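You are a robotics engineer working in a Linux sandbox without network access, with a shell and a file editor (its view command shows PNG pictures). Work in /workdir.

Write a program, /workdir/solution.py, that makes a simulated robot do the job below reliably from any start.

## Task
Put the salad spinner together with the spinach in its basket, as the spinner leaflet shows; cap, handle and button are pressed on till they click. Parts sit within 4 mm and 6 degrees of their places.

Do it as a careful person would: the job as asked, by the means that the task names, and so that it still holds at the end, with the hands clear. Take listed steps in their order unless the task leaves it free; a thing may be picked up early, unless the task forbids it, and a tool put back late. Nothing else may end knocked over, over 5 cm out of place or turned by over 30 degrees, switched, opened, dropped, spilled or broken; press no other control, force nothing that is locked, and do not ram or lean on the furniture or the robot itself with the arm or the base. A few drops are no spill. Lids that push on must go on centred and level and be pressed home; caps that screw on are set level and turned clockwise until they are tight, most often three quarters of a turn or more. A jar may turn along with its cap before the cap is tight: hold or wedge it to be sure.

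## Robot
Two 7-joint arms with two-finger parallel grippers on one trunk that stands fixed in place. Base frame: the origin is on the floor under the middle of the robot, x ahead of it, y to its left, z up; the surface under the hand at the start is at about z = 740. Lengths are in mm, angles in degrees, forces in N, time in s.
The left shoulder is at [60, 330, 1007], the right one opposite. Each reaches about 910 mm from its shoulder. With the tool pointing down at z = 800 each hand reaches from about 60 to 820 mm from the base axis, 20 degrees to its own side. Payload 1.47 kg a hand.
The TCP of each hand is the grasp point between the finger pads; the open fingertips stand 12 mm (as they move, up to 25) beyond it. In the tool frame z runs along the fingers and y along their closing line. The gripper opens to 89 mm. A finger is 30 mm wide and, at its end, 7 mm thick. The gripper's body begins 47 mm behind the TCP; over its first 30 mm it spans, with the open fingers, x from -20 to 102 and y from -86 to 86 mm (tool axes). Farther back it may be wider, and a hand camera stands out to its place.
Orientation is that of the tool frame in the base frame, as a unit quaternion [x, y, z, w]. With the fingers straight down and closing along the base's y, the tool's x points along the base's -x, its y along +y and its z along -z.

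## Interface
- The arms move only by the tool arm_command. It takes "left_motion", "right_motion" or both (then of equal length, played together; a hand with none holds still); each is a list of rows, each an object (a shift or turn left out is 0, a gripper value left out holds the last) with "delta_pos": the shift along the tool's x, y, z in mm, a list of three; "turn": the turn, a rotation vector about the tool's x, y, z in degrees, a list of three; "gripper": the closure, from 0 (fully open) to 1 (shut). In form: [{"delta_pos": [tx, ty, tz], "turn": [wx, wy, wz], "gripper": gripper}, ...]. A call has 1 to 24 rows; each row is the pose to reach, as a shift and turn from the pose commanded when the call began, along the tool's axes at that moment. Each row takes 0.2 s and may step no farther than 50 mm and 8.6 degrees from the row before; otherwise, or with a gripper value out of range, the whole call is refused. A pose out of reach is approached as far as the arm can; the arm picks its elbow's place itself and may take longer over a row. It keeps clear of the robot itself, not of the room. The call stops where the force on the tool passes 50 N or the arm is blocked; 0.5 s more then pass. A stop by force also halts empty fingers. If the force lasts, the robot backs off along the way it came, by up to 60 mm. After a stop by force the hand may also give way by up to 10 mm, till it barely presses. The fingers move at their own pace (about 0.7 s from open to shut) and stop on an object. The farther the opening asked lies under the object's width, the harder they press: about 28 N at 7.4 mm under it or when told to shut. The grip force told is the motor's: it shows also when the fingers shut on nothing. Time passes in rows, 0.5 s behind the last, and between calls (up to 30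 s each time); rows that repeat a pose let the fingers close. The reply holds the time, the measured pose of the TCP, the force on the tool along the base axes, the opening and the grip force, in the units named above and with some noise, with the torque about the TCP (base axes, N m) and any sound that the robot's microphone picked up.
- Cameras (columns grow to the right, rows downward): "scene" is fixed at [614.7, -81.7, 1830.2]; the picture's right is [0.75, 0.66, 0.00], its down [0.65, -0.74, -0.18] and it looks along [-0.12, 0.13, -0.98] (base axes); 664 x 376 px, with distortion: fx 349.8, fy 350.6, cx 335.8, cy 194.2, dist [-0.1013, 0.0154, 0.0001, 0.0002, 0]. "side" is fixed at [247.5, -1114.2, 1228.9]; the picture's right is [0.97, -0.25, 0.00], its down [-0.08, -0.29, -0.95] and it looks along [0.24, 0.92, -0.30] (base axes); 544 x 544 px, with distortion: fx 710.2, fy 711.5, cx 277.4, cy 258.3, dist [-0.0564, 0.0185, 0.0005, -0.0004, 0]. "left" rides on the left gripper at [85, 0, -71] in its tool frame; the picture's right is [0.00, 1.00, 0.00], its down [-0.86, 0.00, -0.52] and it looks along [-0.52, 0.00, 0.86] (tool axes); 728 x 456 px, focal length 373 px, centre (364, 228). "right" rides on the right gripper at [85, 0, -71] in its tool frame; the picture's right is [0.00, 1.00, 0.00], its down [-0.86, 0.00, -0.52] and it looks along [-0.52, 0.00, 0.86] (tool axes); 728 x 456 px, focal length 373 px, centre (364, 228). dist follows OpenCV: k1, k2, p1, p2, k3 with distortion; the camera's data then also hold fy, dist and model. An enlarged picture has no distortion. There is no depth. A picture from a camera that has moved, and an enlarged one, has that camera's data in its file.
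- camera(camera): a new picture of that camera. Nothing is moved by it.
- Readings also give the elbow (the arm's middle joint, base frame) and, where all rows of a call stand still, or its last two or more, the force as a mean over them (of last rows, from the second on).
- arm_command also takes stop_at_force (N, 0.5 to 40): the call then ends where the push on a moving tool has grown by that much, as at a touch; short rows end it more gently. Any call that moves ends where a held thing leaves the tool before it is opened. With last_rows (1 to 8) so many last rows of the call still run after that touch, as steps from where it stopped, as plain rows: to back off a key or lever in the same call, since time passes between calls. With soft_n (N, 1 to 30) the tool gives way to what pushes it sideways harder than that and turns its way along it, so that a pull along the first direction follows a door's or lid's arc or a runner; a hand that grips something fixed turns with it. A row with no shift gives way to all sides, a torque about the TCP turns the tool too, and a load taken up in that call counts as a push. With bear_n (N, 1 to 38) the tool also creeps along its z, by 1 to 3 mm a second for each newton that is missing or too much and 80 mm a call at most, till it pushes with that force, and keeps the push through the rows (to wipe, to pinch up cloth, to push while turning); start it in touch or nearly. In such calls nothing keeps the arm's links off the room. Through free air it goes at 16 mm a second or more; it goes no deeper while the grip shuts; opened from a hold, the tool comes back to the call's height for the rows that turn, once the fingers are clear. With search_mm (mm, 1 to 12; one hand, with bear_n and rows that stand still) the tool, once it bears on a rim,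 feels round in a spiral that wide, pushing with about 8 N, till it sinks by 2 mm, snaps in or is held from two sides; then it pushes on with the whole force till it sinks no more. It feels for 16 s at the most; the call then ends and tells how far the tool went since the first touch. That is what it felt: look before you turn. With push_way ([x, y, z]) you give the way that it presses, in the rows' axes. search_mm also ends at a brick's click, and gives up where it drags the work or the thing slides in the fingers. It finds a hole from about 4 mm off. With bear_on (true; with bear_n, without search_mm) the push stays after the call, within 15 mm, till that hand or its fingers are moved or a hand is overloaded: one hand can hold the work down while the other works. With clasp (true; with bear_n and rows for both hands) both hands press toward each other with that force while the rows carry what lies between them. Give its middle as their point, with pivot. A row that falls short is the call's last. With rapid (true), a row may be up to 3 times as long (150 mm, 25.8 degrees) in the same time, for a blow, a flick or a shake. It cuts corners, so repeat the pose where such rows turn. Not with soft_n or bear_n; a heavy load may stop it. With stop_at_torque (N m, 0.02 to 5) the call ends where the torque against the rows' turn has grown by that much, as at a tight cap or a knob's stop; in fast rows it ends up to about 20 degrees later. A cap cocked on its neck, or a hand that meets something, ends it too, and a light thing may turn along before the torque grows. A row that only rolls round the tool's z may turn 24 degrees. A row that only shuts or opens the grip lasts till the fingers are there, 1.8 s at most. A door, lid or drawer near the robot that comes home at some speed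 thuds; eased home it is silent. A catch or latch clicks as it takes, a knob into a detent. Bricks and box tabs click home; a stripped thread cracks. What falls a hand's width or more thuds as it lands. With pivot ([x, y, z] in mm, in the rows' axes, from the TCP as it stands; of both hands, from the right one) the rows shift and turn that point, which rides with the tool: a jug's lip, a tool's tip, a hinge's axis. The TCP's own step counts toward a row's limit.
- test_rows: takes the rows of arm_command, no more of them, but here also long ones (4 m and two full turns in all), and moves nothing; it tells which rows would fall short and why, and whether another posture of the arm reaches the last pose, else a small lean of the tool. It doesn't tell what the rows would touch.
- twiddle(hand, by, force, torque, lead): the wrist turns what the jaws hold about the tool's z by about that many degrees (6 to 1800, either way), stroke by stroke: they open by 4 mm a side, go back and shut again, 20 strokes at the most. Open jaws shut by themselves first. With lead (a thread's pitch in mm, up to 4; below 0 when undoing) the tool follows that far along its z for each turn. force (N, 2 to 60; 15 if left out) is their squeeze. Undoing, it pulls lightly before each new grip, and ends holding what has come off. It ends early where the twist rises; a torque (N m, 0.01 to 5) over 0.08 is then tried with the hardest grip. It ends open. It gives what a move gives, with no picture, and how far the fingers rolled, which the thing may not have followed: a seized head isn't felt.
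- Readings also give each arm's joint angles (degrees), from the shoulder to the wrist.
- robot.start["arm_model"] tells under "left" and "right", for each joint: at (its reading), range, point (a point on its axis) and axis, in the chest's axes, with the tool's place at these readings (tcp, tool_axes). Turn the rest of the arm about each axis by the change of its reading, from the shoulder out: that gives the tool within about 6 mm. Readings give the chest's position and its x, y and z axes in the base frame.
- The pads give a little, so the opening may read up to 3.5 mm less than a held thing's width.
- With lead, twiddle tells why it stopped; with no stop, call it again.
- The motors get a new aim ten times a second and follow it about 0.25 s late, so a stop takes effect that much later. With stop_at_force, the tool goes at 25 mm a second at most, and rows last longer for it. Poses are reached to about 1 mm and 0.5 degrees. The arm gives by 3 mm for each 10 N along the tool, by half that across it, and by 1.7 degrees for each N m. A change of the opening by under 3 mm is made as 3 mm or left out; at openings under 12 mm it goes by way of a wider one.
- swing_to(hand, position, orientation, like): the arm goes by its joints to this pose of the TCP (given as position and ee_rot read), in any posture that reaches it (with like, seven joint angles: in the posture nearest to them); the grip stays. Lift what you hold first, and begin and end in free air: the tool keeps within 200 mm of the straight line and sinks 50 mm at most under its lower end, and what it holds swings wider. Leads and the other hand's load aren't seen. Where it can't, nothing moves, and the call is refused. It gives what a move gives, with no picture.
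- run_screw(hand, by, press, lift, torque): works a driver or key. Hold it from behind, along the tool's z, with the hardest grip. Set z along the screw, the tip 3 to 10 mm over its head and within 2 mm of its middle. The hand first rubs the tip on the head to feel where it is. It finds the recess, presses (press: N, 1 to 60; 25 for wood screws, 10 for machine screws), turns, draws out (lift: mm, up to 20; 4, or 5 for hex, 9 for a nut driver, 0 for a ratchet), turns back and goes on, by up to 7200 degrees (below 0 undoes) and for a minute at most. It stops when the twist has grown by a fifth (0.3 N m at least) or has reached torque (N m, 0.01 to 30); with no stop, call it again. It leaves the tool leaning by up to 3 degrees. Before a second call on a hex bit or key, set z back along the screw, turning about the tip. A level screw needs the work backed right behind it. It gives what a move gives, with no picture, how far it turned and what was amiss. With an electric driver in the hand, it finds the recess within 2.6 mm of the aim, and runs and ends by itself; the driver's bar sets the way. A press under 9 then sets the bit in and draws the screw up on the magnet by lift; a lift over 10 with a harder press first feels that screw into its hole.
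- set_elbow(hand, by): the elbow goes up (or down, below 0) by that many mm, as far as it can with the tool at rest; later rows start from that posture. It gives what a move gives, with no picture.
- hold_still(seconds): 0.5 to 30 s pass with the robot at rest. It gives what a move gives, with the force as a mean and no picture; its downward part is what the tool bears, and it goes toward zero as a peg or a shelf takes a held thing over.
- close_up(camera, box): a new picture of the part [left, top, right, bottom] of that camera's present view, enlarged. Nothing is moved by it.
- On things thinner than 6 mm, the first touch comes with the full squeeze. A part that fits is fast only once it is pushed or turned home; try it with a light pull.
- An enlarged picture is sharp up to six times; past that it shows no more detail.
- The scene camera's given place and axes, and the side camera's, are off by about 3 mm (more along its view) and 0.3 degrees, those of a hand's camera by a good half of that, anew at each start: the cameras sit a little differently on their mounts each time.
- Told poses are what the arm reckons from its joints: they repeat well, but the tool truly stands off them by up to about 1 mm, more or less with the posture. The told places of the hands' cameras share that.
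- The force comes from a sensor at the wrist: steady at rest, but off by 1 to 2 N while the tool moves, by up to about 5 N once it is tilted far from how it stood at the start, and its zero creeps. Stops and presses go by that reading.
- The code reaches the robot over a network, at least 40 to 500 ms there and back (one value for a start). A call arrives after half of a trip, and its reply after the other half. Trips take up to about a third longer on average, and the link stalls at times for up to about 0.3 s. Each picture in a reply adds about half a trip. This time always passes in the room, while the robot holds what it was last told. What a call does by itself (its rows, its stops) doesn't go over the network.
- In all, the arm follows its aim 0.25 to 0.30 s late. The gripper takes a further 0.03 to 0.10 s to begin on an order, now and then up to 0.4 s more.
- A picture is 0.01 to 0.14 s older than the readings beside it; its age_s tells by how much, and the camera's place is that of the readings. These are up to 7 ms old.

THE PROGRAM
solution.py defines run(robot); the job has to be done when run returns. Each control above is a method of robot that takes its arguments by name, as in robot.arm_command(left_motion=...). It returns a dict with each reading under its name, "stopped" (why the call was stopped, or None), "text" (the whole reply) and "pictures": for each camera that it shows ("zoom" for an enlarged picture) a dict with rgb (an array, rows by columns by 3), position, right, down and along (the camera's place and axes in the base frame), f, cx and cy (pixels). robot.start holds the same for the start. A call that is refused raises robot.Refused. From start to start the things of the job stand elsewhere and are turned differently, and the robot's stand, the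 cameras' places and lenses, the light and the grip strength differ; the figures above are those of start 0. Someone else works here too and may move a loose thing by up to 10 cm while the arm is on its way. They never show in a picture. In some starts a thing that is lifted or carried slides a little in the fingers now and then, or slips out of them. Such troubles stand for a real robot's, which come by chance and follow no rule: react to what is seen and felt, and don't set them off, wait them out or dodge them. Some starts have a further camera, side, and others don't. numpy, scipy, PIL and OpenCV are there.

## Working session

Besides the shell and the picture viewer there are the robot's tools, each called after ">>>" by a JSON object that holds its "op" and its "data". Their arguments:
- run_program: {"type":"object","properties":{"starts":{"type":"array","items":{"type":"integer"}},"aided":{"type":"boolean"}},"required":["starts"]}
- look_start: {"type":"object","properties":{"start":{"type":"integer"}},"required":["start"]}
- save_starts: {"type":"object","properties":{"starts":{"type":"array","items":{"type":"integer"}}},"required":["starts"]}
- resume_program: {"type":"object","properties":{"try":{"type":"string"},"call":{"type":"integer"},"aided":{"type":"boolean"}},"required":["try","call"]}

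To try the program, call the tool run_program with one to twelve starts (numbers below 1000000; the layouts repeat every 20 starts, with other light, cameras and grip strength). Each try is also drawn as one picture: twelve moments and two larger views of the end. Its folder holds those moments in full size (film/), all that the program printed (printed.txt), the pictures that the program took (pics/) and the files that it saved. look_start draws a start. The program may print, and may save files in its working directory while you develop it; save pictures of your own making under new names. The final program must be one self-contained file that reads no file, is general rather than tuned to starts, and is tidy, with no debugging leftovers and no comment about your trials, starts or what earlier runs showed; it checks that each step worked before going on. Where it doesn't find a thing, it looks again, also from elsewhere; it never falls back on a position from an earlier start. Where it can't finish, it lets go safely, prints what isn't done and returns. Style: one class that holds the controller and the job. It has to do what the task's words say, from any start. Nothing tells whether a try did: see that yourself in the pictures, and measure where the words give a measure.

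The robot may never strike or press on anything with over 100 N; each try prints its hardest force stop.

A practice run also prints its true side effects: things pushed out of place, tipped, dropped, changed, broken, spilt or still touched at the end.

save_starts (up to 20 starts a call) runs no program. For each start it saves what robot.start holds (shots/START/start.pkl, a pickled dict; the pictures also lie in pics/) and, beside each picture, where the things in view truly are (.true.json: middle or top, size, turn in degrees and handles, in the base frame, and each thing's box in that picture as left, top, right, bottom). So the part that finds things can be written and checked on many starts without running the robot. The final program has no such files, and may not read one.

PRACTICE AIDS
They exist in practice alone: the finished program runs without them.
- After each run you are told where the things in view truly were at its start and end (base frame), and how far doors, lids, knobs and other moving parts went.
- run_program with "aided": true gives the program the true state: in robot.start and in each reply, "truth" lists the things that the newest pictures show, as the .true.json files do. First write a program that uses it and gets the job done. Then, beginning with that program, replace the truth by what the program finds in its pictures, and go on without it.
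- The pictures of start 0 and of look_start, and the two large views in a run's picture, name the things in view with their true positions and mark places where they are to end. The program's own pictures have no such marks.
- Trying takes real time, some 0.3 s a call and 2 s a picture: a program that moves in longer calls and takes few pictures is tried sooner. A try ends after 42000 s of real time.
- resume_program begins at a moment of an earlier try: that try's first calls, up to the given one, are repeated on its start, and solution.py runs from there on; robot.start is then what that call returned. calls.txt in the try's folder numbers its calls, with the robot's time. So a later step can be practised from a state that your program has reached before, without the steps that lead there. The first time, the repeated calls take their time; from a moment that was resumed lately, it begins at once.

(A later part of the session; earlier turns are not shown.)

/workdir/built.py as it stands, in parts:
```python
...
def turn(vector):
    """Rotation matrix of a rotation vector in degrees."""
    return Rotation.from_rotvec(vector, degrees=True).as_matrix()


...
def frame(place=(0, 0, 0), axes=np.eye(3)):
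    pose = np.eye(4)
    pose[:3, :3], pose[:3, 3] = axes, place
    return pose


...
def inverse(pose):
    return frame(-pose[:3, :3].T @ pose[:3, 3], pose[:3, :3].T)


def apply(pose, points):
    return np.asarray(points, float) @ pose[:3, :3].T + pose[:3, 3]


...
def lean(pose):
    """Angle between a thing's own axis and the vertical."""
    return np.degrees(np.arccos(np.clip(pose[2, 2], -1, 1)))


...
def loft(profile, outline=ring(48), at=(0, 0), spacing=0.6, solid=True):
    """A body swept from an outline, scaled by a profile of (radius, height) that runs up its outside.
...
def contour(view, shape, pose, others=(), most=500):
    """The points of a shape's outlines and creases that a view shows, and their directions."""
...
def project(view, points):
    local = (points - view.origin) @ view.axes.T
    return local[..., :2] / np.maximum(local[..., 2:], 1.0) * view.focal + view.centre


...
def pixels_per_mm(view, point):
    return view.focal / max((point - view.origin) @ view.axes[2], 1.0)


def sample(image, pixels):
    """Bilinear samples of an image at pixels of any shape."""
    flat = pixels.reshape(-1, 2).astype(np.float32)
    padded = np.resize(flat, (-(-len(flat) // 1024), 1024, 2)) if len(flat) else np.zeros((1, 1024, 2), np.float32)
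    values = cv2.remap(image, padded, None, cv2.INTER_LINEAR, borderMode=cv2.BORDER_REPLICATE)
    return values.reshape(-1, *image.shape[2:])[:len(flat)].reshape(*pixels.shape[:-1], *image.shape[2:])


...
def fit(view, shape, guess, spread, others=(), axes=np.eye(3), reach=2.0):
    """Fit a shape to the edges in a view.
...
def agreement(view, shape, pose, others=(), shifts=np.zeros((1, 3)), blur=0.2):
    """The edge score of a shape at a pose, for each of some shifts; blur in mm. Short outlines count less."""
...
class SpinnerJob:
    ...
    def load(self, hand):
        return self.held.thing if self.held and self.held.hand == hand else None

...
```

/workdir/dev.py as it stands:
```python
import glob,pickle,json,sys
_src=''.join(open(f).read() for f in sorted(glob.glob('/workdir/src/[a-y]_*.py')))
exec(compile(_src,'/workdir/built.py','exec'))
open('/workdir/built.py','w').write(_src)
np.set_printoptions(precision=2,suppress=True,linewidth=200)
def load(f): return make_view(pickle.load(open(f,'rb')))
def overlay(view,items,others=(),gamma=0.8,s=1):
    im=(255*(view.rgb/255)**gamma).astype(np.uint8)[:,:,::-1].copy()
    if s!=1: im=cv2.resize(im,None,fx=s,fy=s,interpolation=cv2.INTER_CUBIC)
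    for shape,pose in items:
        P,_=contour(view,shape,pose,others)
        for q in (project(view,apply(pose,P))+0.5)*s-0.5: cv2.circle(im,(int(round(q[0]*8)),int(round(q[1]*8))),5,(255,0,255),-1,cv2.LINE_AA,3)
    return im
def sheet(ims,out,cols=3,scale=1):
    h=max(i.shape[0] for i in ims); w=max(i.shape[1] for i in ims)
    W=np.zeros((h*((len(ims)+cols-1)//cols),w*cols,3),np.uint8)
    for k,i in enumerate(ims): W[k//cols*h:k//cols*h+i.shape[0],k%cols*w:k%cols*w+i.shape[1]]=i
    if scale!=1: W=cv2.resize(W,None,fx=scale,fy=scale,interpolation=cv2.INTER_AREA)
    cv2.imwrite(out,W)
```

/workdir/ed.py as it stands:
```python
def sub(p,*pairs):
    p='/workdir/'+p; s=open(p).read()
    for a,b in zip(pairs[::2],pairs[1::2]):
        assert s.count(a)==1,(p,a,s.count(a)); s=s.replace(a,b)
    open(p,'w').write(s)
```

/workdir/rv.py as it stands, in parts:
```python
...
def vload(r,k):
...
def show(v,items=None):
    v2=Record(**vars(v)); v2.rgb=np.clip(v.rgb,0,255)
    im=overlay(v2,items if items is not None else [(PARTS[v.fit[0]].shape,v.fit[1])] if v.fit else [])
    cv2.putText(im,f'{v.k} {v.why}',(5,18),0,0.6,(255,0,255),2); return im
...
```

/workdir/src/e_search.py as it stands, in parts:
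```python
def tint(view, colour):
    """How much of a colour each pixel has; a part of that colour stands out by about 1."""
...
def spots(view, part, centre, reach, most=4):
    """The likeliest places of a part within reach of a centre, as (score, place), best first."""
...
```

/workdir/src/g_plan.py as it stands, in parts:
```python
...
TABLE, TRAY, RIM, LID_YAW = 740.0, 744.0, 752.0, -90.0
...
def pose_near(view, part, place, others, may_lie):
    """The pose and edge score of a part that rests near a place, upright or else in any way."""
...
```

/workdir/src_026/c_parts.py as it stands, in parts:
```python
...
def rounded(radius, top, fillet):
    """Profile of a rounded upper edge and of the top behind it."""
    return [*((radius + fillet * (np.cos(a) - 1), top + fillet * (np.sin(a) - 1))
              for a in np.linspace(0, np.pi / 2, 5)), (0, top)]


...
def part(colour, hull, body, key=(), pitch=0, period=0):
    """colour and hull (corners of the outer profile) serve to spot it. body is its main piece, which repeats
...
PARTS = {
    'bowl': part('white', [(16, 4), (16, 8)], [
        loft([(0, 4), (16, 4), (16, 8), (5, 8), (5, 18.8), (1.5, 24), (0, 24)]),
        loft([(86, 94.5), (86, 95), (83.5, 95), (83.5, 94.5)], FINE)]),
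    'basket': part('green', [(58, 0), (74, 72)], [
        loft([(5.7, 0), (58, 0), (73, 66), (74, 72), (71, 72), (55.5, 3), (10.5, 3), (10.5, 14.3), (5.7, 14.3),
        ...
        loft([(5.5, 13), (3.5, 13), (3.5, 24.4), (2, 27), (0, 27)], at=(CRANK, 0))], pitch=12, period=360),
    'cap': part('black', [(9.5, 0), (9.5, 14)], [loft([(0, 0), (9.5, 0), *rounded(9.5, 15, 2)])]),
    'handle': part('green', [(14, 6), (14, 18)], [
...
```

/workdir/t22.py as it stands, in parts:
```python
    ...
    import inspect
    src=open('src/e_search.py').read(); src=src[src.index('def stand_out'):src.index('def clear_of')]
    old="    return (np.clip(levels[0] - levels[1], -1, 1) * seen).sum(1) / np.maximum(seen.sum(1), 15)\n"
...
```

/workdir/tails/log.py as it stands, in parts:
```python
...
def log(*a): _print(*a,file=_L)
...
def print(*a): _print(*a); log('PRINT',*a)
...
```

>>> {"op": "run_program", "data": {"starts": [2,6,10,11,12,13], "aided": true}}

```text
start 2: the program ran to its end; ended at 969 s after 533 calls; force stops 0; side effects: none; picture: runs/027_start2/film.png
truly, at the start (base frame, mm): spinner bowl middle [498.0, 76.0, 788.0], turned 101.0 degrees; spinner basket middle [564.0, 298.0, 780.0], turned -90.0 degrees; bunch of fresh spinach middle [680.0, 473.0, 760.0], turned -104.0 degrees; bunch of fresh spinach middle [547.0, 424.0, 764.0], turned 104.0 degrees; bunch of fresh spinach middle [442.0, 260.0, 764.0], turned 158.0 degrees; drive disc middle [430.0, 402.0, 765.0], turned -90.0 degrees; spinner lid middle [551.0, -148.0, 760.0], turned -90.0 degrees; small gear middle [494.0, -296.0, 752.0], turned -99.0 degrees; crank wheel middle [381.0, -141.0, 757.0], turned 79.0 degrees; axle cap middle [542.0, -271.0, 751.0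], turned -23.0 degrees; crank handle middle [359.0, -228.0, 755.0], turned 93.0 degrees; brake button middle [417.0, -257.0, 759.0], turned -34.0 degrees; grey tray middle [498.0, -190.0, 745.0], turned -90.0 degrees; grey tray middle [498.0, 350.0, 745.0], turned -90.0 degrees
truly, at the end (base frame, mm): spinner bowl middle [498.0, 76.0, 788.0], turned 101.0 degrees; spinner basket middle [498.0, 75.0, 784.0], turned -85.0 degrees; bunch of fresh spinach middle [680.0, 473.0, 760.0], turned -104.0 degrees; bunch of fresh spinach middle [547.0, 424.0, 764.0], turned 104.0 degrees; bunch of fresh spinach middle [442.0, 260.0, 764.0], turned 158.0 degrees; drive disc middle [499.0, 75.0, 835.0], turned -90.0 degrees; spinner lid middle [500.0, 75.0, 846.0], turned -91.0 degrees; small gear middle [362.0, -5.0, 748.0], turned 158.0 degrees; crank wheel middle [500.0, 33.0, 853.0], turned -91.0 degrees; axle cap middle [624.0, 30.0, 749.0], turned 130.0 degrees; crank handle middle [581.0, 134.0, 751.0], turned -76.0 degrees; brake button middle [463.0, 109.0, 851.0], turned -146.0 degrees; grey tray middle [499.0, -185.0, 745.0], turned -88.0 degrees; grey tray middle [498.0, 350.0, 745.0], turned -90.0 degrees; spinner leaflet middle [782.0, 34.0, 873.0], turned -92.0 degrees
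Trying again: the gear has slipped out of the fingers.
Trying again: there is no way to take the gear.
Trying again: there is no way to take the gear.
Trying again: there is no way to take the gear.
Trying again: there is no way to take the gear.
Trying again: there is no way to take the gear.
Trying again: there is no way to take the gear.
Trying again: the wheel has slipped out of the fingers.
Trying again: the cap has slipped out of the fingers.
Trying again: there is no way to take the cap.
Trying again: there is no way to take the cap.
Trying again: there is no way to take the cap.
Trying again: there is no way to take the cap.
Trying again: there is no way to take the cap.
Trying again: there is no way to take the cap.
Trying again: the handle has slipped out of the fingers.
Trying again: the handle has slipped out of the fingers.
Trying again: there is no way to take the handle.
Trying again: there is no way to take the handle.
Trying again: there is no way to take the handle.
Trying again: there is no way to take the handle.
Trying again: there is no way to take the handle.
Trying again: the button has slipped out of the fingers.
Trying again: the button is not felt where it was seen.
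Trying again: the button is not felt where it was seen.
Trying again: the button is not felt where it was seen.
Trying again: the button is not felt where it was seen.
Trying again: the button is not felt where it was seen.
Trying again: the button is not felt where it was seen.
The salad spinner is together.

start 6: the program ran to its end; ended at 1010 s after 512 calls; force stops 0; side effects: none; picture: runs/027_start6/film.png
truly, at the start (base frame, mm): spinner bowl middle [494.0, -16.0, 788.0], turned -108.0 degrees; spinner basket middle [614.0, 198.0, 780.0], turned -90.0 degrees; bunch of fresh spinach middle [656.0, 345.0, 764.0], turned -90.0 degrees; bunch of fresh spinach middle [588.0, 325.0, 764.0], turned -30.0 degrees; bunch of fresh spinach middle [442.0, 137.0, 764.0], turned -141.0 degrees; drive disc middle [480.0, 302.0, 765.0], turned -90.0 degrees; spinner lid middle [601.0, -248.0, 760.0], turned -90.0 degrees; small gear middle [545.0, -418.0, 752.0], turned 115.0 degrees; crank wheel middle [466.0, -207.0, 757.0], turned -169.0 degrees; axle cap middle [489.0, -330.0, 751.0], turned -12.0 degrees; crank handle middle [434.0, -328.0, 755.0], turned -163.0 degrees; brake button middle [488.0, -378.0, 759.0], turned 105.0 degrees; grey tray middle [548.0, 250.0, 745.0], turned -90.0 degrees; grey tray middle [548.0, -290.0, 745.0], turned -90.0 degrees
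truly, at the end (base frame, mm): spinner bowl middle [494.0, -16.0, 788.0], turned -109.0 degrees; spinner basket middle [494.0, -16.0, 784.0], turned -90.0 degrees; bunch of fresh spinach middle [656.0, 345.0, 764.0], turned -90.0 degrees; bunch of fresh spinach middle [588.0, 325.0, 764.0], turned -30.0 degrees; bunch of fresh spinach middle [442.0, 137.0, 764.0], turned -141.0 degrees; drive disc middle [495.0, -17.0, 835.0], turned -90.0 degrees; spinner lid middle [495.0, -15.0, 846.0], turned -91.0 degrees; small gear middle [508.0, 5.0, 847.0], turned 2.0 degrees; crank wheel middle [493.0, -58.0, 853.0], turned -91.0 degrees; axle cap middle [492.0, -45.0, 860.0], turned 43.0 degrees; crank handle middle [493.0, -79.0, 871.0], turned 52.0 degrees; brake button middle [596.0, -161.0, 756.0], turned -115.0 degrees; grey tray middle [548.0, 250.0, 745.0], turned -90.0 degrees; grey tray middle [548.0, -290.0, 745.0], turned -90.0 degrees; spinner leaflet middle [817.0, 67.0, 873.0], turned -91.0 degrees
Trying again: the gear has slipped out of the fingers.
Trying again: there is no way to take the gear.
Trying again: there is no way to take the gear.
Trying again: there is no way to take the gear.
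Trying again: there is no way to take the gear.
Trying again: there is no way to take the gear.
Trying again: there is no way to take the gear.
Trying again: the wheel has slipped out of the fingers.
Trying again: the cap has slipped out of the fingers.
Trying again: the cap has slipped out of the fingers.
Trying again: there is no way to take the cap.
Trying again: there is no way to take the cap.
Trying again: there is no way to take the cap.
Trying again: there is no way to take the cap.
Trying again: there is no way to take the cap.
Trying again: the handle has slipped out of the fingers.
Trying again: the handle has slipped out of the fingers.
Trying again: the button has slipped out of the fingers.
Trying again: the button is not felt where it was seen.
Trying again: the button is not felt where it was seen.
Trying again: the button is not felt where it was seen.
Trying again: the button is not felt where it was seen.
Trying again: the button is not felt where it was seen.
Trying again: the button is not felt where it was seen.
The salad spinner is together.

start 10: the program ran to its end; ended at 718 s after 467 calls; force stops 0; side effects: none; picture: runs/027_start10/film.png
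truly, at the start (base frame, mm): spinner bowl middle [571.0, -12.0, 788.0], turned -82.0 degrees; spinner basket middle [608.0, 198.0, 780.0], turned -90.0 degrees; bunch of fresh spinach middle [650.0, 373.0, 764.0], turned 127.0 degrees; bunch of fresh spinach middle [582.0, 325.0, 764.0], turned -30.0 degrees; bunch of fresh spinach middle [474.0, 170.0, 764.0], turned -142.0 degrees; drive disc middle [474.0, 301.0, 765.0], turned -90.0 degrees; spinner lid middle [601.0, -248.0, 760.0], turned -90.0 degrees; small gear middle [534.0, -393.0, 752.0], turned -147.0 degrees; crank wheel middle [448.0, -210.0, 757.0], turned -50.0 degrees; axle cap middle [583.0, -390.0, 751.0], turned -90.0 degrees; crank handle middle [434.0, -358.0, 755.0], turned 0.0 degrees; brake button middle [664.0, -422.0, 759.0], turned 132.0 degrees; grey tray middle [548.0, -290.0, 745.0], turned -90.0 degrees; grey tray middle [542.0, 249.0, 745.0], turned -90.0 degrees
truly, at the end (base frame, mm): spinner bowl middle [571.0, -12.0, 788.0], turned -82.0 degrees; spinner basket middle [570.0, -12.0, 784.0], turned -91.0 degrees; bunch of fresh spinach middle [650.0, 373.0, 764.0], turned 127.0 degrees; bunch of fresh spinach middle [582.0, 325.0, 764.0], turned -30.0 degrees; bunch of fresh spinach middle [474.0, 170.0, 764.0], turned -142.0 degrees; drive disc middle [571.0, -11.0, 835.0], turned -90.0 degrees; spinner lid middle [571.0, -10.0, 846.0], turned -93.0 degrees; small gear middle [432.0, -390.0, 756.0], turned 93.0 degrees; crank wheel middle [570.0, -53.0, 853.0], turned -93.0 degrees; axle cap middle [615.0, -56.0, 849.0], turned 77.0 degrees; crank handle middle [436.0, -362.0, 755.0], turned -69.0 degrees; brake button middle [472.0, -119.0, 752.0], turned 115.0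 degrees; grey tray middle [542.0, 249.0, 745.0], turned -90.0 degrees; grey tray middle [549.0, -290.0, 745.0], turned -90.0 degrees; spinner leaflet middle [841.0, 30.0, 873.0], turned -93.0 degrees
Trying again: the gear has slipped out of the fingers.
Trying again: there is no way to take the gear.
Trying again: the gear has slipped out of the fingers.
Trying again: there is no way to take the gear.
Trying again: the gear is no longer where it was.
Trying again: the gear is no longer where it was.
Trying again: the gear is no longer where it was.
Trying again: the wheel has slipped out of the fingers.
Trying again: the wheel is no longer where it was.
Trying again: the cap has slipped out of the fingers.
Trying again: the cap has slipped out of the fingers.
Trying again: there is no way to take the cap.
Trying again: there is no way to take the cap.
Trying again: there is no way to take the cap.
Trying again: there is no way to take the cap.
Trying again: there is no way to take the cap.
Trying again: there is no way to take the handle.
Trying again: there is no way to take the handle.
Trying again: there is no way to take the handle.
Trying again: there is no way to take the handle.
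Trying again: there is no way to take the handle.
Trying again: there is no way to take the handle.
Trying again: there is no way to take the handle.
Trying again: the button has slipped out of the fingers.
Trying again: the button is not felt where it was seen.
Trying again: the button is not felt where it was seen.
Trying again: the button is not felt where it was seen.
Trying again: the button is not felt where it was seen.
Trying again: the button is not felt where it was seen.
Trying again: the button is not felt where it was seen.
The salad spinner is together.

start 11: the program ran to its end; ended at 2148 s after 644 calls; force stops 0; side effects: sp wheel on the floor; picture: runs/027_start11/film.png
truly, at the start (base frame, mm): spinner bowl middle [602.0, -12.0, 788.0], turned -88.0 degrees; spinner basket middle [702.0, 202.0, 780.0], turned -88.0 degrees; bunch of fresh spinach middle [740.0, 350.0, 764.0], turned -88.0 degrees; bunch of fresh spinach middle [673.0, 328.0, 764.0], turned -28.0 degrees; bunch of fresh spinach middle [543.0, 160.0, 764.0], turned 32.0 degrees; drive disc middle [566.0, 302.0, 765.0], turned -88.0 degrees; spinner lid middle [674.0, -231.0, 760.0], turned -89.0 degrees; small gear middle [620.0, -365.0, 752.0], turned -70.0 degrees; crank wheel middle [528.0, -240.0, 757.0], turned -10.0 degrees; axle cap middle [735.0, -363.0, 751.0], turned -28.0 degrees; crank handle middle [525.0, -309.0, 755.0], turned -103.0 degrees; brake button middle [681.0, -394.0, 759.0], turned 24.0 degrees; grey tray middle [635.0, 252.0, 745.0], turned -88.0 degrees
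truly, at the end (base frame, mm): spinner bowl middle [602.0, -12.0, 788.0], turned -88.0 degrees; spinner basket middle [603.0, -11.0, 784.0], turned -88.0 degrees; bunch of fresh spinach middle [740.0, 350.0, 764.0], turned -88.0 degrees; bunch of fresh spinach middle [673.0, 328.0, 764.0], turned -28.0 degrees; bunch of fresh spinach middle [543.0, 160.0, 764.0], turned 32.0 degrees; drive disc middle [603.0, -13.0, 835.0], turned -89.0 degrees; spinner lid middle [604.0, -11.0, 846.0], turned -90.0 degrees; small gear middle [604.0, -13.0, 847.0], turned -89.0 degrees; crank wheel middle [414.0, 115.0, 28.0], turned 5.0 degrees; axle cap middle [735.0, -363.0, 751.0], turned -28.0 degrees; crank handle middle [521.0, -309.0, 755.0], turned -172.0 degrees; brake button middle [681.0, -394.0, 759.0], turned 24.0 degrees; grey tray middle [622.0, -274.0, 745.0], turned -89.0 degrees; grey tray middle [635.0, 252.0, 745.0], turned -88.0 degrees
Trying again: the basket is no longer where it was.
Trying again: the gear has slipped out of the fingers.
Trying again: the wheel has slipped out of the fingers.
Trying again: the wheel is not to be seen.
Trying again: the wheel is not to be seen.
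Trying again: the wheel is not to be seen.
Trying again: the wheel is not to be seen.
Trying again: the wheel is not to be seen.
Trying again: the wheel is not to be seen.
Stopped because the wheel is not to be seen. Not in place: spinach, spinach, spinach, wheel, cap, handle, button

start 12: the program ran to its end; ended at 793 s after 517 calls; force stops 0; side effects: none; picture: runs/027_start12/film.png
truly, at the start (base frame, mm): spinner bowl middle [451.0, 32.0, 788.0], turned -76.0 degrees; spinner basket middle [514.0, 248.0, 780.0], turned -90.0 degrees; bunch of fresh spinach middle [628.0, 394.0, 760.0], turned -143.0 degrees; bunch of fresh spinach middle [520.0, 418.0, 764.0], turned -155.0 degrees; bunch of fresh spinach middle [353.0, 210.0, 764.0], turned 30.0 degrees; drive disc middle [380.0, 352.0, 765.0], turned -90.0 degrees; spinner lid middle [501.0, -198.0, 760.0], turned -90.0 degrees; small gear middle [545.0, -345.0, 752.0], turned 158.0 degrees; crank wheel middle [343.0, -196.0, 757.0], turned -76.0 degrees; axle cap middle [356.0, -300.0, 751.0], turned 14.0 degrees; crank handle middle [324.0, -269.0, 755.0], turned 44.0 degrees; brake button middle [413.0, -372.0, 759.0], turned 144.0 degrees; grey tray middle [448.0, -240.0, 745.0], turned -90.0 degrees; grey tray middle [448.0, 300.0, 745.0], turned -90.0 degrees; spinner leaflet middle [741.0, -27.0, 873.0], turned -90.0 degrees
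truly, at the end (base frame, mm): spinner bowl middle [451.0, 32.0, 788.0], turned -76.0 degrees; spinner basket middle [450.0, 31.0, 784.0], turned -89.0 degrees; bunch of fresh spinach middle [628.0, 394.0, 760.0], turned -143.0 degrees; bunch of fresh spinach middle [520.0, 418.0, 764.0], turned -155.0 degrees; bunch of fresh spinach middle [353.0, 210.0, 764.0], turned 30.0 degrees; drive disc middle [450.0, 31.0, 835.0], turned -90.0 degrees; spinner lid middle [451.0, 31.0, 846.0], turned -90.0 degrees; small gear middle [631.0, 33.0, 752.0], turned -155.0 degrees; crank wheel middle [451.0, -12.0, 853.0], turned -87.0 degrees; axle cap middle [636.0, -99.0, 751.0], turned 91.0 degrees; crank handle middle [452.0, -33.0, 871.0], turned 59.0 degrees; brake button middle [438.0, 57.0, 851.0], turned 64.0 degrees; grey tray middle [448.0, 300.0, 745.0], turned -90.0 degrees; grey tray middle [448.0, -240.0, 745.0], turned -90.0 degrees; spinner leaflet middle [741.0, -27.0, 873.0], turned -90.0 degrees
Trying again: the basket has slipped out of the fingers.
Trying again: the gear has slipped out of the fingers.
Trying again: the gear has slipped out of the fingers.
Trying again: there is no way to take the gear.
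Trying again: there is no way to take the gear.
Trying again: there is no way to take the gear.
Trying again: there is no way to take the gear.
Trying again: there is no way to take the gear.
Trying again: the wheel has slipped out of the fingers.
Trying again: the cap has slipped out of the fingers.
Trying again: there is no way to take the cap.
Trying again: there is no way to take the cap.
Trying again: there is no way to take the cap.
Trying again: there is no way to take the cap.
Trying again: there is no way to take the cap.
Trying again: there is no way to take the cap.
Trying again: the handle has slipped out of the fingers.
Trying again: the handle has slipped out of the fingers.
Trying again: the button has slipped out of the fingers.
Trying again: the button is not felt where it was seen.
Trying again: the button is not felt where it was seen.
Trying again: the button is not felt where it was seen.
Trying again: the button is not felt where it was seen.
Trying again: the button is not felt where it was seen.
Trying again: the button is not felt where it was seen.
The salad spinner is together.

start 13: the program ran to its end; ended at 1081 s after 619 calls; force stops 0; side effects: none; picture: runs/027_start13/film.png
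truly, at the start (base frame, mm): spinner bowl middle [632.0, 31.0, 788.0], turned 168.0 degrees; spinner basket middle [648.0, 253.0, 780.0], turned -88.0 degrees; bunch of fresh spinach middle [695.0, 365.0, 764.0], turned 98.0 degrees; bunch of fresh spinach middle [618.0, 379.0, 764.0], turned -28.0 degrees; bunch of fresh spinach middle [488.0, 210.0, 764.0], turned 32.0 degrees; drive disc middle [511.0, 353.0, 765.0], turned -88.0 degrees; spinner lid middle [651.0, -198.0, 760.0], turned -90.0 degrees; small gear middle [703.0, -340.0, 752.0], turned -90.0 degrees; crank wheel middle [498.0, -160.0, 757.0], turned -50.0 degrees; axle cap middle [658.0, -319.0, 751.0], turned -128.0 degrees; crank handle middle [532.0, -249.0, 755.0], turned -161.0 degrees; brake button middle [591.0, -319.0, 759.0], turned 108.0 degrees; grey tray middle [598.0, -240.0, 745.0], turned -90.0 degrees; grey tray middle [580.0, 303.0, 745.0], turned -88.0 degrees
truly, at the end (base frame, mm): spinner bowl middle [632.0, 31.0, 788.0], turned 168.0 degrees; spinner basket middle [632.0, 31.0, 784.0], turned -88.0 degrees; bunch of fresh spinach middle [695.0, 365.0, 764.0], turned 98.0 degrees; bunch of fresh spinach middle [618.0, 379.0, 764.0], turned -28.0 degrees; bunch of fresh spinach middle [488.0, 210.0, 764.0], turned 32.0 degrees; drive disc middle [632.0, 30.0, 835.0], turned -89.0 degrees; spinner lid middle [632.0, 30.0, 846.0], turned -87.0 degrees; small gear middle [661.0, 57.0, 847.0], turned -83.0 degrees; crank wheel middle [635.0, -13.0, 853.0], turned -87.0 degrees; axle cap middle [652.0, 37.0, 847.0], turned 66.0 degrees; crank handle middle [618.0, -77.0, 751.0], turned 132.0 degrees; brake button middle [777.0, -22.0, 756.0], turned -47.0 degrees; grey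 tray middle [598.0, -240.0, 745.0], turned -90.0 degrees; grey tray middle [580.0, 303.0, 745.0], turned -88.0 degrees; spinner leaflet middle [886.0, -26.0, 873.0], turned -84.0 degrees
Trying again: the gear has slipped out of the fingers.
Trying again: the gear has slipped out of the fingers.
Trying again: the gear is not to be seen.
Trying again: the gear is not to be seen.
Trying again: the gear is not to be seen.
Trying again: the gear is not to be seen.
Trying again: the gear is not to be seen.
Trying again: the wheel has slipped out of the fingers.
Trying again: the cap has slipped out of the fingers.
Trying again: the cap has slipped out of the fingers.
Trying again: there is no way to take the cap.
Trying again: there is no way to take the cap.
Trying again: there is no way to take the cap.
Trying again: there is no way to take the cap.
Trying again: there is no way to take the cap.
Trying again: the handle has slipped out of the fingers.
Trying again: there is no way to take the handle.
Trying again: there is no way to take the handle.
Trying again: there is no way to take the handle.
Trying again: there is no way to take the handle.
Trying again: the handle has slipped out of the fingers.
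Trying again: there is no way to take the handle.
Trying again: the button has slipped out of the fingers.
Trying again: the button is no longer where it was.
Trying again: the button is no longer where it was.
Trying again: the button is no longer where it was.
Trying again: the button is no longer where it was.
Trying again: the button is no longer where it was.
Trying again: the button is no longer where it was.
The salad spinner is together.
```

```bash
cd /workdir; for s in 2 6 10 11 12 13; do echo == $s; grep -E "^(DROP|DONE|PRINT GAVE)" runs/027_start$s/log.txt | grep -vE "DONE True (basket|disc|lid)" | sed -E "s/row [0-9]+ [0-9]+ from \[ *[-0-9.]+ +[-0-9.]+ +([0-9.]+)\]/z \1/; s/[],'()[]//g; s/\.0//g; s/ err.*lean/ lean/; s/true.*//" | uniq -c | cut -c5-100; done
```

```text
== 2
  1 DROP gear row 12 16 from 488.3 -35.8 857.  r 112 475 -30 748 tilt 0 r 108
  1 PRINT GAVE UP gear there is no way to take the gear
  1 DROP wheel row 22 23 from 500.9 105.1 880.  r 30 473 86 862 tilt 20 r 29
  1 DONE True wheel z 839 lean 0/0 
  1 DROP cap z 883.6 r 84 624 30 749 tilt 86 r 132
  1 PRINT GAVE UP cap there is no way to take the cap
  1 DROP handle z 871.1 r 94 488 -107 755 tilt 82 r 183
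  1 DROP handle z 869.1 r 97 581 134 751 tilt 82 r 100
  1 PRINT GAVE UP handle there is no way to take the handle
  1 DROP button row 19 20 from 491.8 130.9 881.  r 56 463 109 851 tilt 77 r 50
  7 DONE True button z 841 lean 0/77 
  1 PRINT GAVE UP button the button is not felt where it was seen
== 6
  1 DROP gear row 14 18 from  475.6 -113.   857.  r 99 507 -129 748 tilt 180 r 114
  1 DROP gear row 6 7 from 509.8  32.3 880.  r 50 508 5 847 tilt 180 r 24
  1 PRINT GAVE UP gear the gear has slipped out of the fingers
  1 DROP wheel z 857.2 r 106 423 -274 761 tilt 8 r 268
  1 DONE True wheel z 839 lean 0/0 
  1 DROP cap z 858.9 r 109 517 -130 748 tilt 180 r 116
  1 DROP cap z 893.2 r 16 493 -44 860 tilt 180 r 28
  1 PRINT GAVE UP cap there is no way to take the cap
  1 DROP handle z 776.2 r 191 434 -177 755 tilt 84 r 173
  1 DROP handle z 884.2 r 85 471 -213 755 tilt 82 r 199
  1 DONE True handle z 853 lean 0/0 
  1 DROP button z 881.6 r 104 596 -161 756 tilt 77 r 177
  7 DONE True button z 841 lean 0/77 
  1 PRINT GAVE UP button the button is not felt where it was seen
== 10
  1 DROP gear row 14 17 from 543.4 -87.9 857.  r 83 501 -199 756 tilt 90 r 202
  1 DROP gear z 888.9 r 48 433 -421 756 tilt 90 r 434
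  1 PRINT GAVE UP gear the gear is no longer where it was
  1 DROP wheel z 846.7 r 137 514 -132 761 tilt 17 r 135
  1 DONE True wheel z 839 lean 0/0 
  1 DROP cap z 832.4 r 128 657 -135 749 tilt 86 r 152
  1 DROP cap z 884.6 r 69 615 -56 849 tilt 86 r 64
  1 PRINT GAVE UP cap there is no way to take the cap
  1 PRINT GAVE UP handle there is no way to take the handle
  1 DROP button z 884. r 56 472 -119 752 tilt 77 r 147
  7 DONE True button z 841 lean 0/77 
  1 PRINT GAVE UP button the button is not felt where it was seen
== 11
  1 DROP gear row 15 16 from 570.  -45.8 879.  r 49 586 -67 847 tilt 0 r 59
  1 DONE True gear z 839 lean 0/0 
  1 DROP wheel row 9 14 from 574.8 -65.5 880.  r 62 373 112 29 tilt 91 r 262
== 12
  1 DROP gear row 16 17 from 487.1  -1.1 879.  r 50 491 -19 847 tilt 0 r 66
  1 DROP gear row 2 5 from 445.8  34.4 880.  r 5 631 33 752 tilt 90 r 181
  1 PRINT GAVE UP gear there is no way to take the gear
  1 DROP wheel z 827.2 r 148 403 -155 757 tilt 0 r 194
  1 DONE True wheel z 839 lean 0/0 
  1 DROP cap row 13 14 from 462.8 -57.3 894.  r 92 481 -74 749 tilt 86 r 112
  1 PRINT GAVE UP cap there is no way to take the cap
  1 DROP handle z 777.9 r 162 509 -117 756 tilt 93 r 162
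  1 DROP handle z 864.7 r 97 293 -45 751 tilt 82 r 176
  1 DONE True handle z 853 lean 0/0 
  1 DROP button row 16 21 from 403.3 -12.2 870.  r 66 438 57 851 tilt 77 r 27
  7 DONE True button z 841 lean 0/77 
  1 PRINT GAVE UP button the button is not felt where it was seen
== 13
  1 DROP gear z 873.9 r 72 746 -73 748 tilt 180 r 151
  1 DROP gear row 8 9 from 644.   71.9 879.  r 44 660 55 847 tilt 180 r 37
  1 PRINT GAVE UP gear the gear is not to be seen
  1 DROP wheel z 864.8 r 71 461 -53 753 tilt 0 r 192
  1 DONE True wheel z 839 lean 0/0 
  1 DROP cap z 838.1 r 121 633 -111 751 tilt 0 r 140
  1 DROP cap z 902.6 r 10 652 37 847 tilt 180 r 20
  1 PRINT GAVE UP cap there is no way to take the cap
  1 DROP handle z 853.2 r 121 523 -63 751 tilt 82 r 144
  1 DROP handle z 876.5 r 106 618 -77 751 tilt 84 r 107
  1 PRINT GAVE UP handle there is no way to take the handle
  1 DROP button z 913.5 r 46 777 -22 756 tilt 48 r 152
  1 PRINT GAVE UP button the button is no longer where it was
```

```bash
cd /workdir && cat > dr.py <<'E'
import re,sys,glob
# after each DROP: the first measures of that part
for f in sorted(glob.glob(f'/workdir/runs/{sys.argv[1]}*/log.txt')):
    L=open(f).read().split('\n')
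    for i,l in enumerate(L):
        if l.startswith('DROP') and l.split()[1] in sys.argv[2].split(','):
            name=l.split()[1]; print(f.split('/')[3],name,l[l.index('[('):]); n=0
            for m in L[i+1:]:
                if m.startswith(('DROP','DONE')) or n>=int(sys.argv[3]): break
                if 'MEASURE' in m and ' '+name+' #' in m or 'PRINT' in m and 'slipped' not in m:
                    print('   ',re.sub(r'MEASURE |pose_near |score |true.*|yaw \S+ |Trying again: ','',m).replace('  ',' ').strip()); n+=1
E
python3 dr.py 027 gear 5
```

```text
027_start10 gear [([501.0, -199.0, 756.0], 'tilt', 90, 'r 202')]
    inspect confirm gear #45 0.08 z 839.7 err [ 75.9 192.2 91.7] lean 0.4/90
    identify gear #47 0.00 z 839.0 err [ 2.9 264.4 91. ] lean 0.0/90
    identify gear #47 0.20 z 845.3 err [ 11.1 265.9 96.2] lean 30.5/90
    identify gear #49 0.06 z 743.9 err [ 0.4 4.7 -4.1] lean 0.0/90
    identify gear #49 0.73 z 758.6 err [-0.1 2.1 2.6] lean 89.5/90
027_start10 gear [([433.0, -421.0, 756.0], 'tilt', 90, 'r 434')]
    inspect confirm gear #57 0.04 z 838.8 err [131.8 410.9 90.8] lean 1.4/90
    identify gear #59 -0.02 z 839.1 err [ 70.5 487.3 91.1] lean 0.0/90
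    identify gear #59 0.23 z 845.5 err [ 80.1 488.2 96.3] lean 31.7/90
    identify gear #62 0.13 z 744.0 err [320. 230.6 -4. ] lean 0.0/90
    identify gear #62 0.20 z 747.0 err [321.6 240.3 -1.3] lean 15.4/90
027_start11 gear [([586.0, -67.0, 847.0], 'tilt', 0, 'r 59')]
    inspect confirm gear #45 0.05 z 840.1 err [25. 50.8 1.1] lean 0.7/0
    identify gear #47 0.88 z 837.9 err [ 0.2 0.5 -1.1] lean 0.1/0
    identify gear #47 0.87 z 836.6 err [-0.4 -1.3 -2.5] lean 11.4/0
    inspect take gear #48 0.69 z 840.1 err [ 0.4 -0.2 1.1] lean 0.1/0
    measure_hold put gear #49 0.72 z 880.7 err [-0.2 0.1 0.7] lean 0.4/0
027_start12 gear [([491.0, -19.0, 847.0], 'tilt', 0, 'r 66')]
    inspect confirm gear #46 -0.00 z 838.3 err [-45.4 50.  -0.7] lean 0.7/0
    identify gear #48 0.88 z 838.3 err [-1.1 0.9 -0.7] lean 0.2/0
    identify gear #48 0.83 z 837.6 err [ 0.2 -0.8 -1.6] lean 14.2/0
    inspect take gear #49 0.72 z 839.2 err [-0.8 1.3 0.2] lean 0.3/0
027_start12 gear [([631.0, 33.0, 752.0], 'tilt', 90, 'r 181')]
    inspect confirm gear #50 0.04 z 839.1 err [-183.9  -3.3  95.1] lean 0.6/90
    identify gear #53 -0.06 z 744.1 err [1.4 3.6 0.1] lean 0.0/90
    identify gear #53 0.34 z 756.9 err [-2.8 2.  5.1] lean 88.4/90
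    identify gear #54 -0.04 z 744.1 err [-251. -112.   0.1] lean 0.0/90
    identify gear #54 0.21 z 750.5 err [-239.7 -113.   5.5] lean 28.3/90
027_start13 gear [([746.0, -73.0, 748.0], 'tilt', 180, 'r 151')]
    inspect confirm gear #41 0.05 z 839.2 err [-105.6 104.1  99.2] lean 0.8/180
    identify gear #43 -0.06 z 838.9 err [-163.8  15.9  98.9] lean 0.0/180
    identify gear #43 0.22 z 845.2 err [-162.2  18.1 104.2] lean 29.8/180
    identify gear #44 0.09 z 839.0 err [-24.7 18.2 99. ] lean 0.0/180
    identify gear #44 0.05 z 842.1 err [-29.8 14. 101.9] lean 14.1/180
027_start13 gear [([660.0, 55.0, 847.0], 'tilt', 180, 'r 37')]
    inspect confirm gear #48 0.03 z 837.5 err [-27.4 -19.6 -1.5] lean 0.7/180
    identify gear #50 -0.03 z 839.0 err [ -77.5 -112.5  -0. ] lean 0.0/180
    identify gear #50 0.15 z 845.5 err [ -75.8 -108.7  5.4] lean 30.5/180
    identify gear #51 -0.04 z 839.1 err [-113.4 -107.   0.1] lean 0.0/180
    identify gear #51 0.16 z 845.2 err [-109.3 -114.5  5.2] lean 28.5/180
027_start2 gear [([475.0, -30.0, 748.0], 'tilt', 0, 'r 108')]
    inspect confirm gear #43 0.04 z 838.5 err [ 30.3 104.7 98.5] lean 0.2/0
    identify gear #45 -0.01 z 839.0 err [-40.3 27.  99. ] lean 0.0/0
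    identify gear #45 0.18 z 845.5 err [-31.  25.9 104.4] lean 30.0/0
    identify gear #46 0.02 z 839.0 err [ 6.6 29.5 99. ] lean 0.0/0
    identify gear #46 0.21 z 845.3 err [ 4.4 24.4 104.3] lean 29.2/0
027_start6 gear [([507.0, -129.0, 748.0], 'tilt', 180, 'r 114')]
    inspect confirm gear #42 0.06 z 839.4 err [-11.1 116.8 99.4] lean 0.4/180
    identify gear #44 0.07 z 839.0 err [-3.5 32.2 99. ] lean 0.0/180
    identify gear #44 0.19 z 845.5 err [ -9.8 26.6 104.4] lean 30.4/180
    identify gear #45 -0.05 z 839.1 err [ 52.3 194.9 99.1] lean 0.0/180
    identify gear #45 0.14 z 845.4 err [ 42.3 194.6 104.3] lean 30.8/180
027_start6 gear [([508.0, 5.0, 847.0], 'tilt', 180, 'r 24')]
```

```bash
cd /workdir && cat > t26.py <<'E'
# collect zoom views that show a tumbled small part (truth), as a test set
from rv import *
cases=[]
for f in sorted(glob.glob('runs/02[3-9]*/v*.pkl')+glob.glob('runs/03*/v*.pkl')):
    d=pickle.load(open(f,'rb'))
    if d['why'][0] not in('identify','inspect'): continue
    r=f.split('/')[1]; k=int(f[-7:-4]); cam=d['tool']@d['lens']['mount']
    for t in d['truth']:
        name=t['name'].split()[-1]
        if name in('gear','cap','button','handle') and t['tilt']>10 and not(name=='handle' and 75<t['tilt']<90 and t['centre'][2]<757):
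            l=apply(inverse(cam),t['centre']); u=l[:2]/l[2]*d['f']+[d['cx'],d['cy']]
            if l[2]>0 and np.abs(u-[364,228]).max()<70 and d['f']>800 and l[2]>0: cases.append((r,k,name,tuple(t['centre']),t['tilt'],d['why'][0]))
seen={}
for c in cases: seen.setdefault((c[0],c[2],c[3],c[5]),c)
pickle.dump(list(seen.values()),open('tumbled.pkl','wb'))
ims=[]
for c in sorted(seen.values(),key=lambda c:(c[2],c[4])):
    v=vload(c[0],c[1]); u=project(v,np.array(c[3])); h=int(24*pixels_per_mm(v,np.array(c[3])))
    im=cv2.getRectSubPix(np.clip(v.rgb,0,255).astype(np.uint8),(2*h,2*h),tuple(u)); im=cv2.resize((255*(im/255)**.8).astype(np.uint8),(200,200),interpolation=cv2.INTER_AREA)[...,::-1].copy()
    cv2.putText(im,f'{c[0][9:]}:{c[1]} t{c[4]}',(3,14),0,0.5,(255,0,255),1); ims.append(im)
print(len(ims)); sheet(ims,'v.png',7)
E
python3 t26.py
```

```text
25
```

View /workdir/v.png

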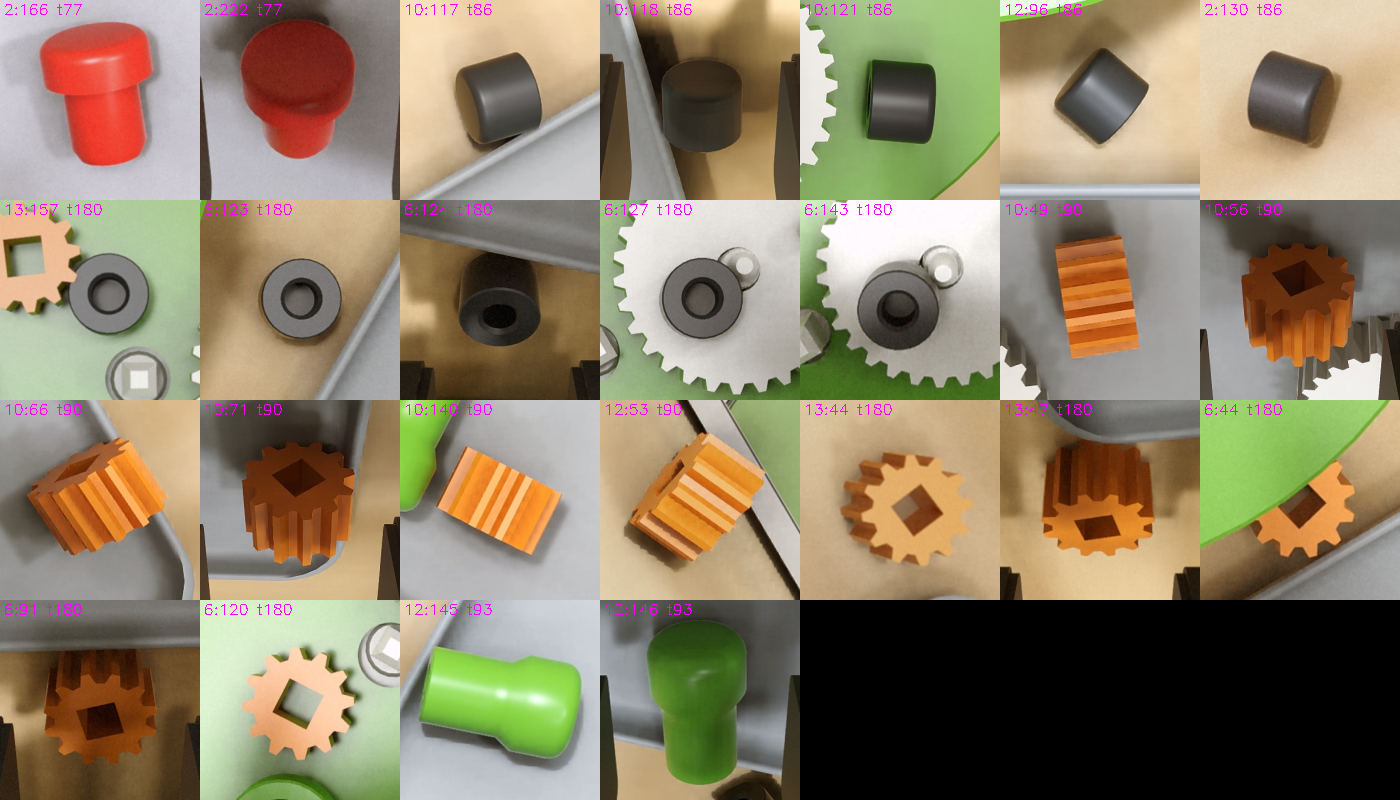

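```bash
cd /workdir && python3 - <<'E'
from ed import sub
sub('src/c_parts.py', "[loft([(0, 0), (9.5, 0), *rounded(9.5, 15, 2)])]),", """[
        loft([(0, 10), (3.7, 10), (3.7, 1.5), (5.2, 0), (9.5, 0), *rounded(9.5, 15, 2)])]),""")
open('src/e_search.py','a').write('''

def right_way_up(view, part, pose, others):
    """A small round part's pose, or the same turned end for end if the view bears out more of its outline so."""
    def evidence(pose):
        return len(contour(view, part.shape, pose, others)[0]) * (agreement(view, part.shape, pose, others)[0] - 0.35)

    flipped = fit(view, part.shape, pose @ frame(part.height * Z, turn(180 * X)), [2, 2, 2, 3, 3, 3], others)
    return max(pose, flipped, key=evidence)


def coloured(view, part, pose):
    """Whether a view has a part's colour where that part is thought to be."""
    return np.percentile(sample(tint(view, part.colour), project(view, apply(pose, part.cloud))), 80) > 0.3
''')
E
cat > t27.py <<'E'
from rv import *
cases=pickle.load(open('tumbled.pkl','rb'))
def cover(v,name): return [(PARTS[n].shape,p) for n,p,s in v.poses if s and n not in(name,'spinach')]
for r,k,name,c,tilt,why in sorted(cases,key=lambda c:(c[2],c[4])):
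    if why!='identify': continue
    v=vload(r,k); part=PARTS[name]; c=np.array(c); oth=cover(v,name)
    z=TRAY if c[2]<800 else 839
    w=v.origin+(c-v.origin)*(z+part.height/2-v.origin[2])/(c-v.origin)[2]
    s0,place=spots(v,part,np.array([*w[:2],z]),10,most=1)[0]
    pose,s=pose_near(v,part,place,oth,True); p2=right_way_up(v,part,pose,oth) if name!='gear' else pose
    print(r,k,name,tilt,'spot %.2f'%s0,(place-c)[:2].round(),'score %.2f lean %.0f'%(s,lean(pose)),'-> %.2f lean %.0f'%(agreement(v,part.shape,p2,oth)[0],lean(p2)),(apply(p2,part.height/2*Z)-c).round(1),coloured(v,part,p2))
E
python3 t27.py
```

```text
027_start2 166 button 77 spot 0.73 [7. 2.] score 0.80 lean 77 -> 0.87 lean 77 [ 0.9 -0.6 -0.7] True
027_start10 117 cap 86 spot 1.00 [-1. -0.] score 0.79 lean 86 -> 0.86 lean 86 [-1.6  0.6  3.7] True
027_start10 121 cap 86 spot 0.85 [ 1. -1.] score 0.80 lean 90 -> 0.78 lean 86 [ 0.1 -0.4  0.3] True
027_start12 96 cap 86 spot 0.97 [0. 1.] score 0.83 lean 87 -> 0.90 lean 87 [-0.   1.3  2.8] True
027_start2 130 cap 86 spot 1.00 [0. 1.] score 0.72 lean 88 -> 0.79 lean 88 [0.3 1.3 2.7] True
027_start13 157 cap 180 spot 1.00 [ 1. -1.] score 0.78 lean 0 -> 0.80 lean 178 [ 1.1 -2.1 -1. ] True
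027_start6 123 cap 180 spot 0.80 [-2. -2.] score 0.80 lean 0 -> 0.82 lean 176 [0.3 0.3 1.6] True
027_start6 127 cap 180 spot 1.00 [-1. -2.] score 0.85 lean 30 -> 0.57 lean 152 [-0.6 -3.2 -8.6] True
027_start10 49 gear 90 spot 0.75 [-2.  1.] score 0.69 lean 89 -> 0.76 lean 89 [-0.1  1.9  1.8] True
027_start10 66 gear 90 spot 0.86 [-0. -1.] score 0.56 lean 90 -> 0.63 lean 90 [1.4 0.6 0.7] True
027_start10 140 gear 90 spot 0.75 [-1. -1.] score 0.47 lean 89 -> 0.54 lean 89 [ 0.1 -3.   1.5] True
027_start12 53 gear 90 spot 0.78 [-2.  1.] score 0.38 lean 89 -> 0.45 lean 89 [-5.6 -0.2  4.7] True
027_start13 44 gear 180 spot 0.77 [-1. -1.] score 0.59 lean 0 -> 0.59 lean 0 [-0.6 -1.5  2.9] True
027_start6 44 gear 180 spot 0.46 [-1.  3.] score 0.76 lean 0 -> 0.76 lean 0 [-0.6  2.4  2.6] True
027_start6 120 gear 180 spot 0.45 [-1.  1.] score 0.78 lean 0 -> 0.78 lean 0 [-0.3  0.6 -0.7] True
027_start12 145 handle 93 spot 0.55 [-0. -6.] score 0.76 lean 83 -> 0.83 lean 83 [ 0.3 -0.2 -0.7] True
```

```bash
cd /workdir && cat > t28.py <<'E'
from rv import *
ims=[]
for r,k in [('027_start10',56),('027_start10',71),('027_start10',140),('027_start12',53)]:
    v=vload(r,k); part=PARTS['gear']; P={n:p for n,p,s in v.poses}
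    t=[t for t in v.truth if t['name'].endswith('gear')][0]; c=np.array(t['centre'])
    pose=v.fit[1]; print(r,k,v.why,v.fit[0],'prior',apply(P['gear'],8*Z)-c,'fit',apply(pose,8*Z)-c,lean(pose),agreement(v,part.shape,pose),agreement(v,part.body,pose))
    u=project(v,c); h=int(24*pixels_per_mm(v,c)); im=show(v,[(part.shape,pose)])
    ims.append(cv2.resize(cv2.getRectSubPix(im,(2*h,2*h),tuple(u)),(340,340)))
sheet(ims,'v.png',4)
E
python3 t28.py; grep -A3 "#7[01] " runs/027_start10/log.txt | cut -c1-170 | head
```

```text
027_start10 56 ('inspect', 'take') gear prior [-0.81 -0.    1.42] fit [-0.02  0.44  0.55] 90.1786307235735 [0.59] [0.56]
027_start10 71 ('inspect', 'take') gear prior [0.65 2.12 0.4 ] fit [6.73 0.9  0.09] 89.62407967898133 [0.21] [0.15]
027_start10 140 ('identify', 'search') gear prior [  1.14 -30.43   0.58] fit [-0.05 -0.35  0.89] 89.28108850325506 [0.63] [0.64]
027_start12 53 ('identify', 'search') gear prior [-199.31   18.27  136.6 ] fit [-2.78  1.95  5.09] 88.42456064424246 [0.34] [0.33]
  SPOTS identify gear #70 10 0.73@433,-419 
  MEASURE pose_near identify gear #70 score 0.08 z 744.0 err [ 4.8  3.4 -4. ] yaw 11.8 lean 0.0/90 true [433.0, -421.0, 756.0]
  MEASURE pose_near identify gear #70 score 0.59 z 756.3 err [0.7 2.1 0.4] yaw 35.4 lean 89.3/90 true [433.0, -421.0, 756.0]
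  SPOTS review wheel #67 5 1.00@448,-208 
  SPOTS review cap #67 5 1.00@584,-388 
  SPOTS review handle #67 5 0.67@428,-361 
--
  MEASURE inspect take gear #71 score 0.21 z 756.0 err [6.7 0.9 0.1] yaw 30.5 lean 89.6/90 true [433.0, -421.0, 756.0]
PRINT Trying again: the gear is no longer where it was.
179 274s r look_at/travel 5 [ 447.5 -417.9  908.2] yaw -176 lean 12 F [-0.1 -0.1 -0.6] o 33.1 0.2 J 4 -1 -15 126 -5 66 -12 
```

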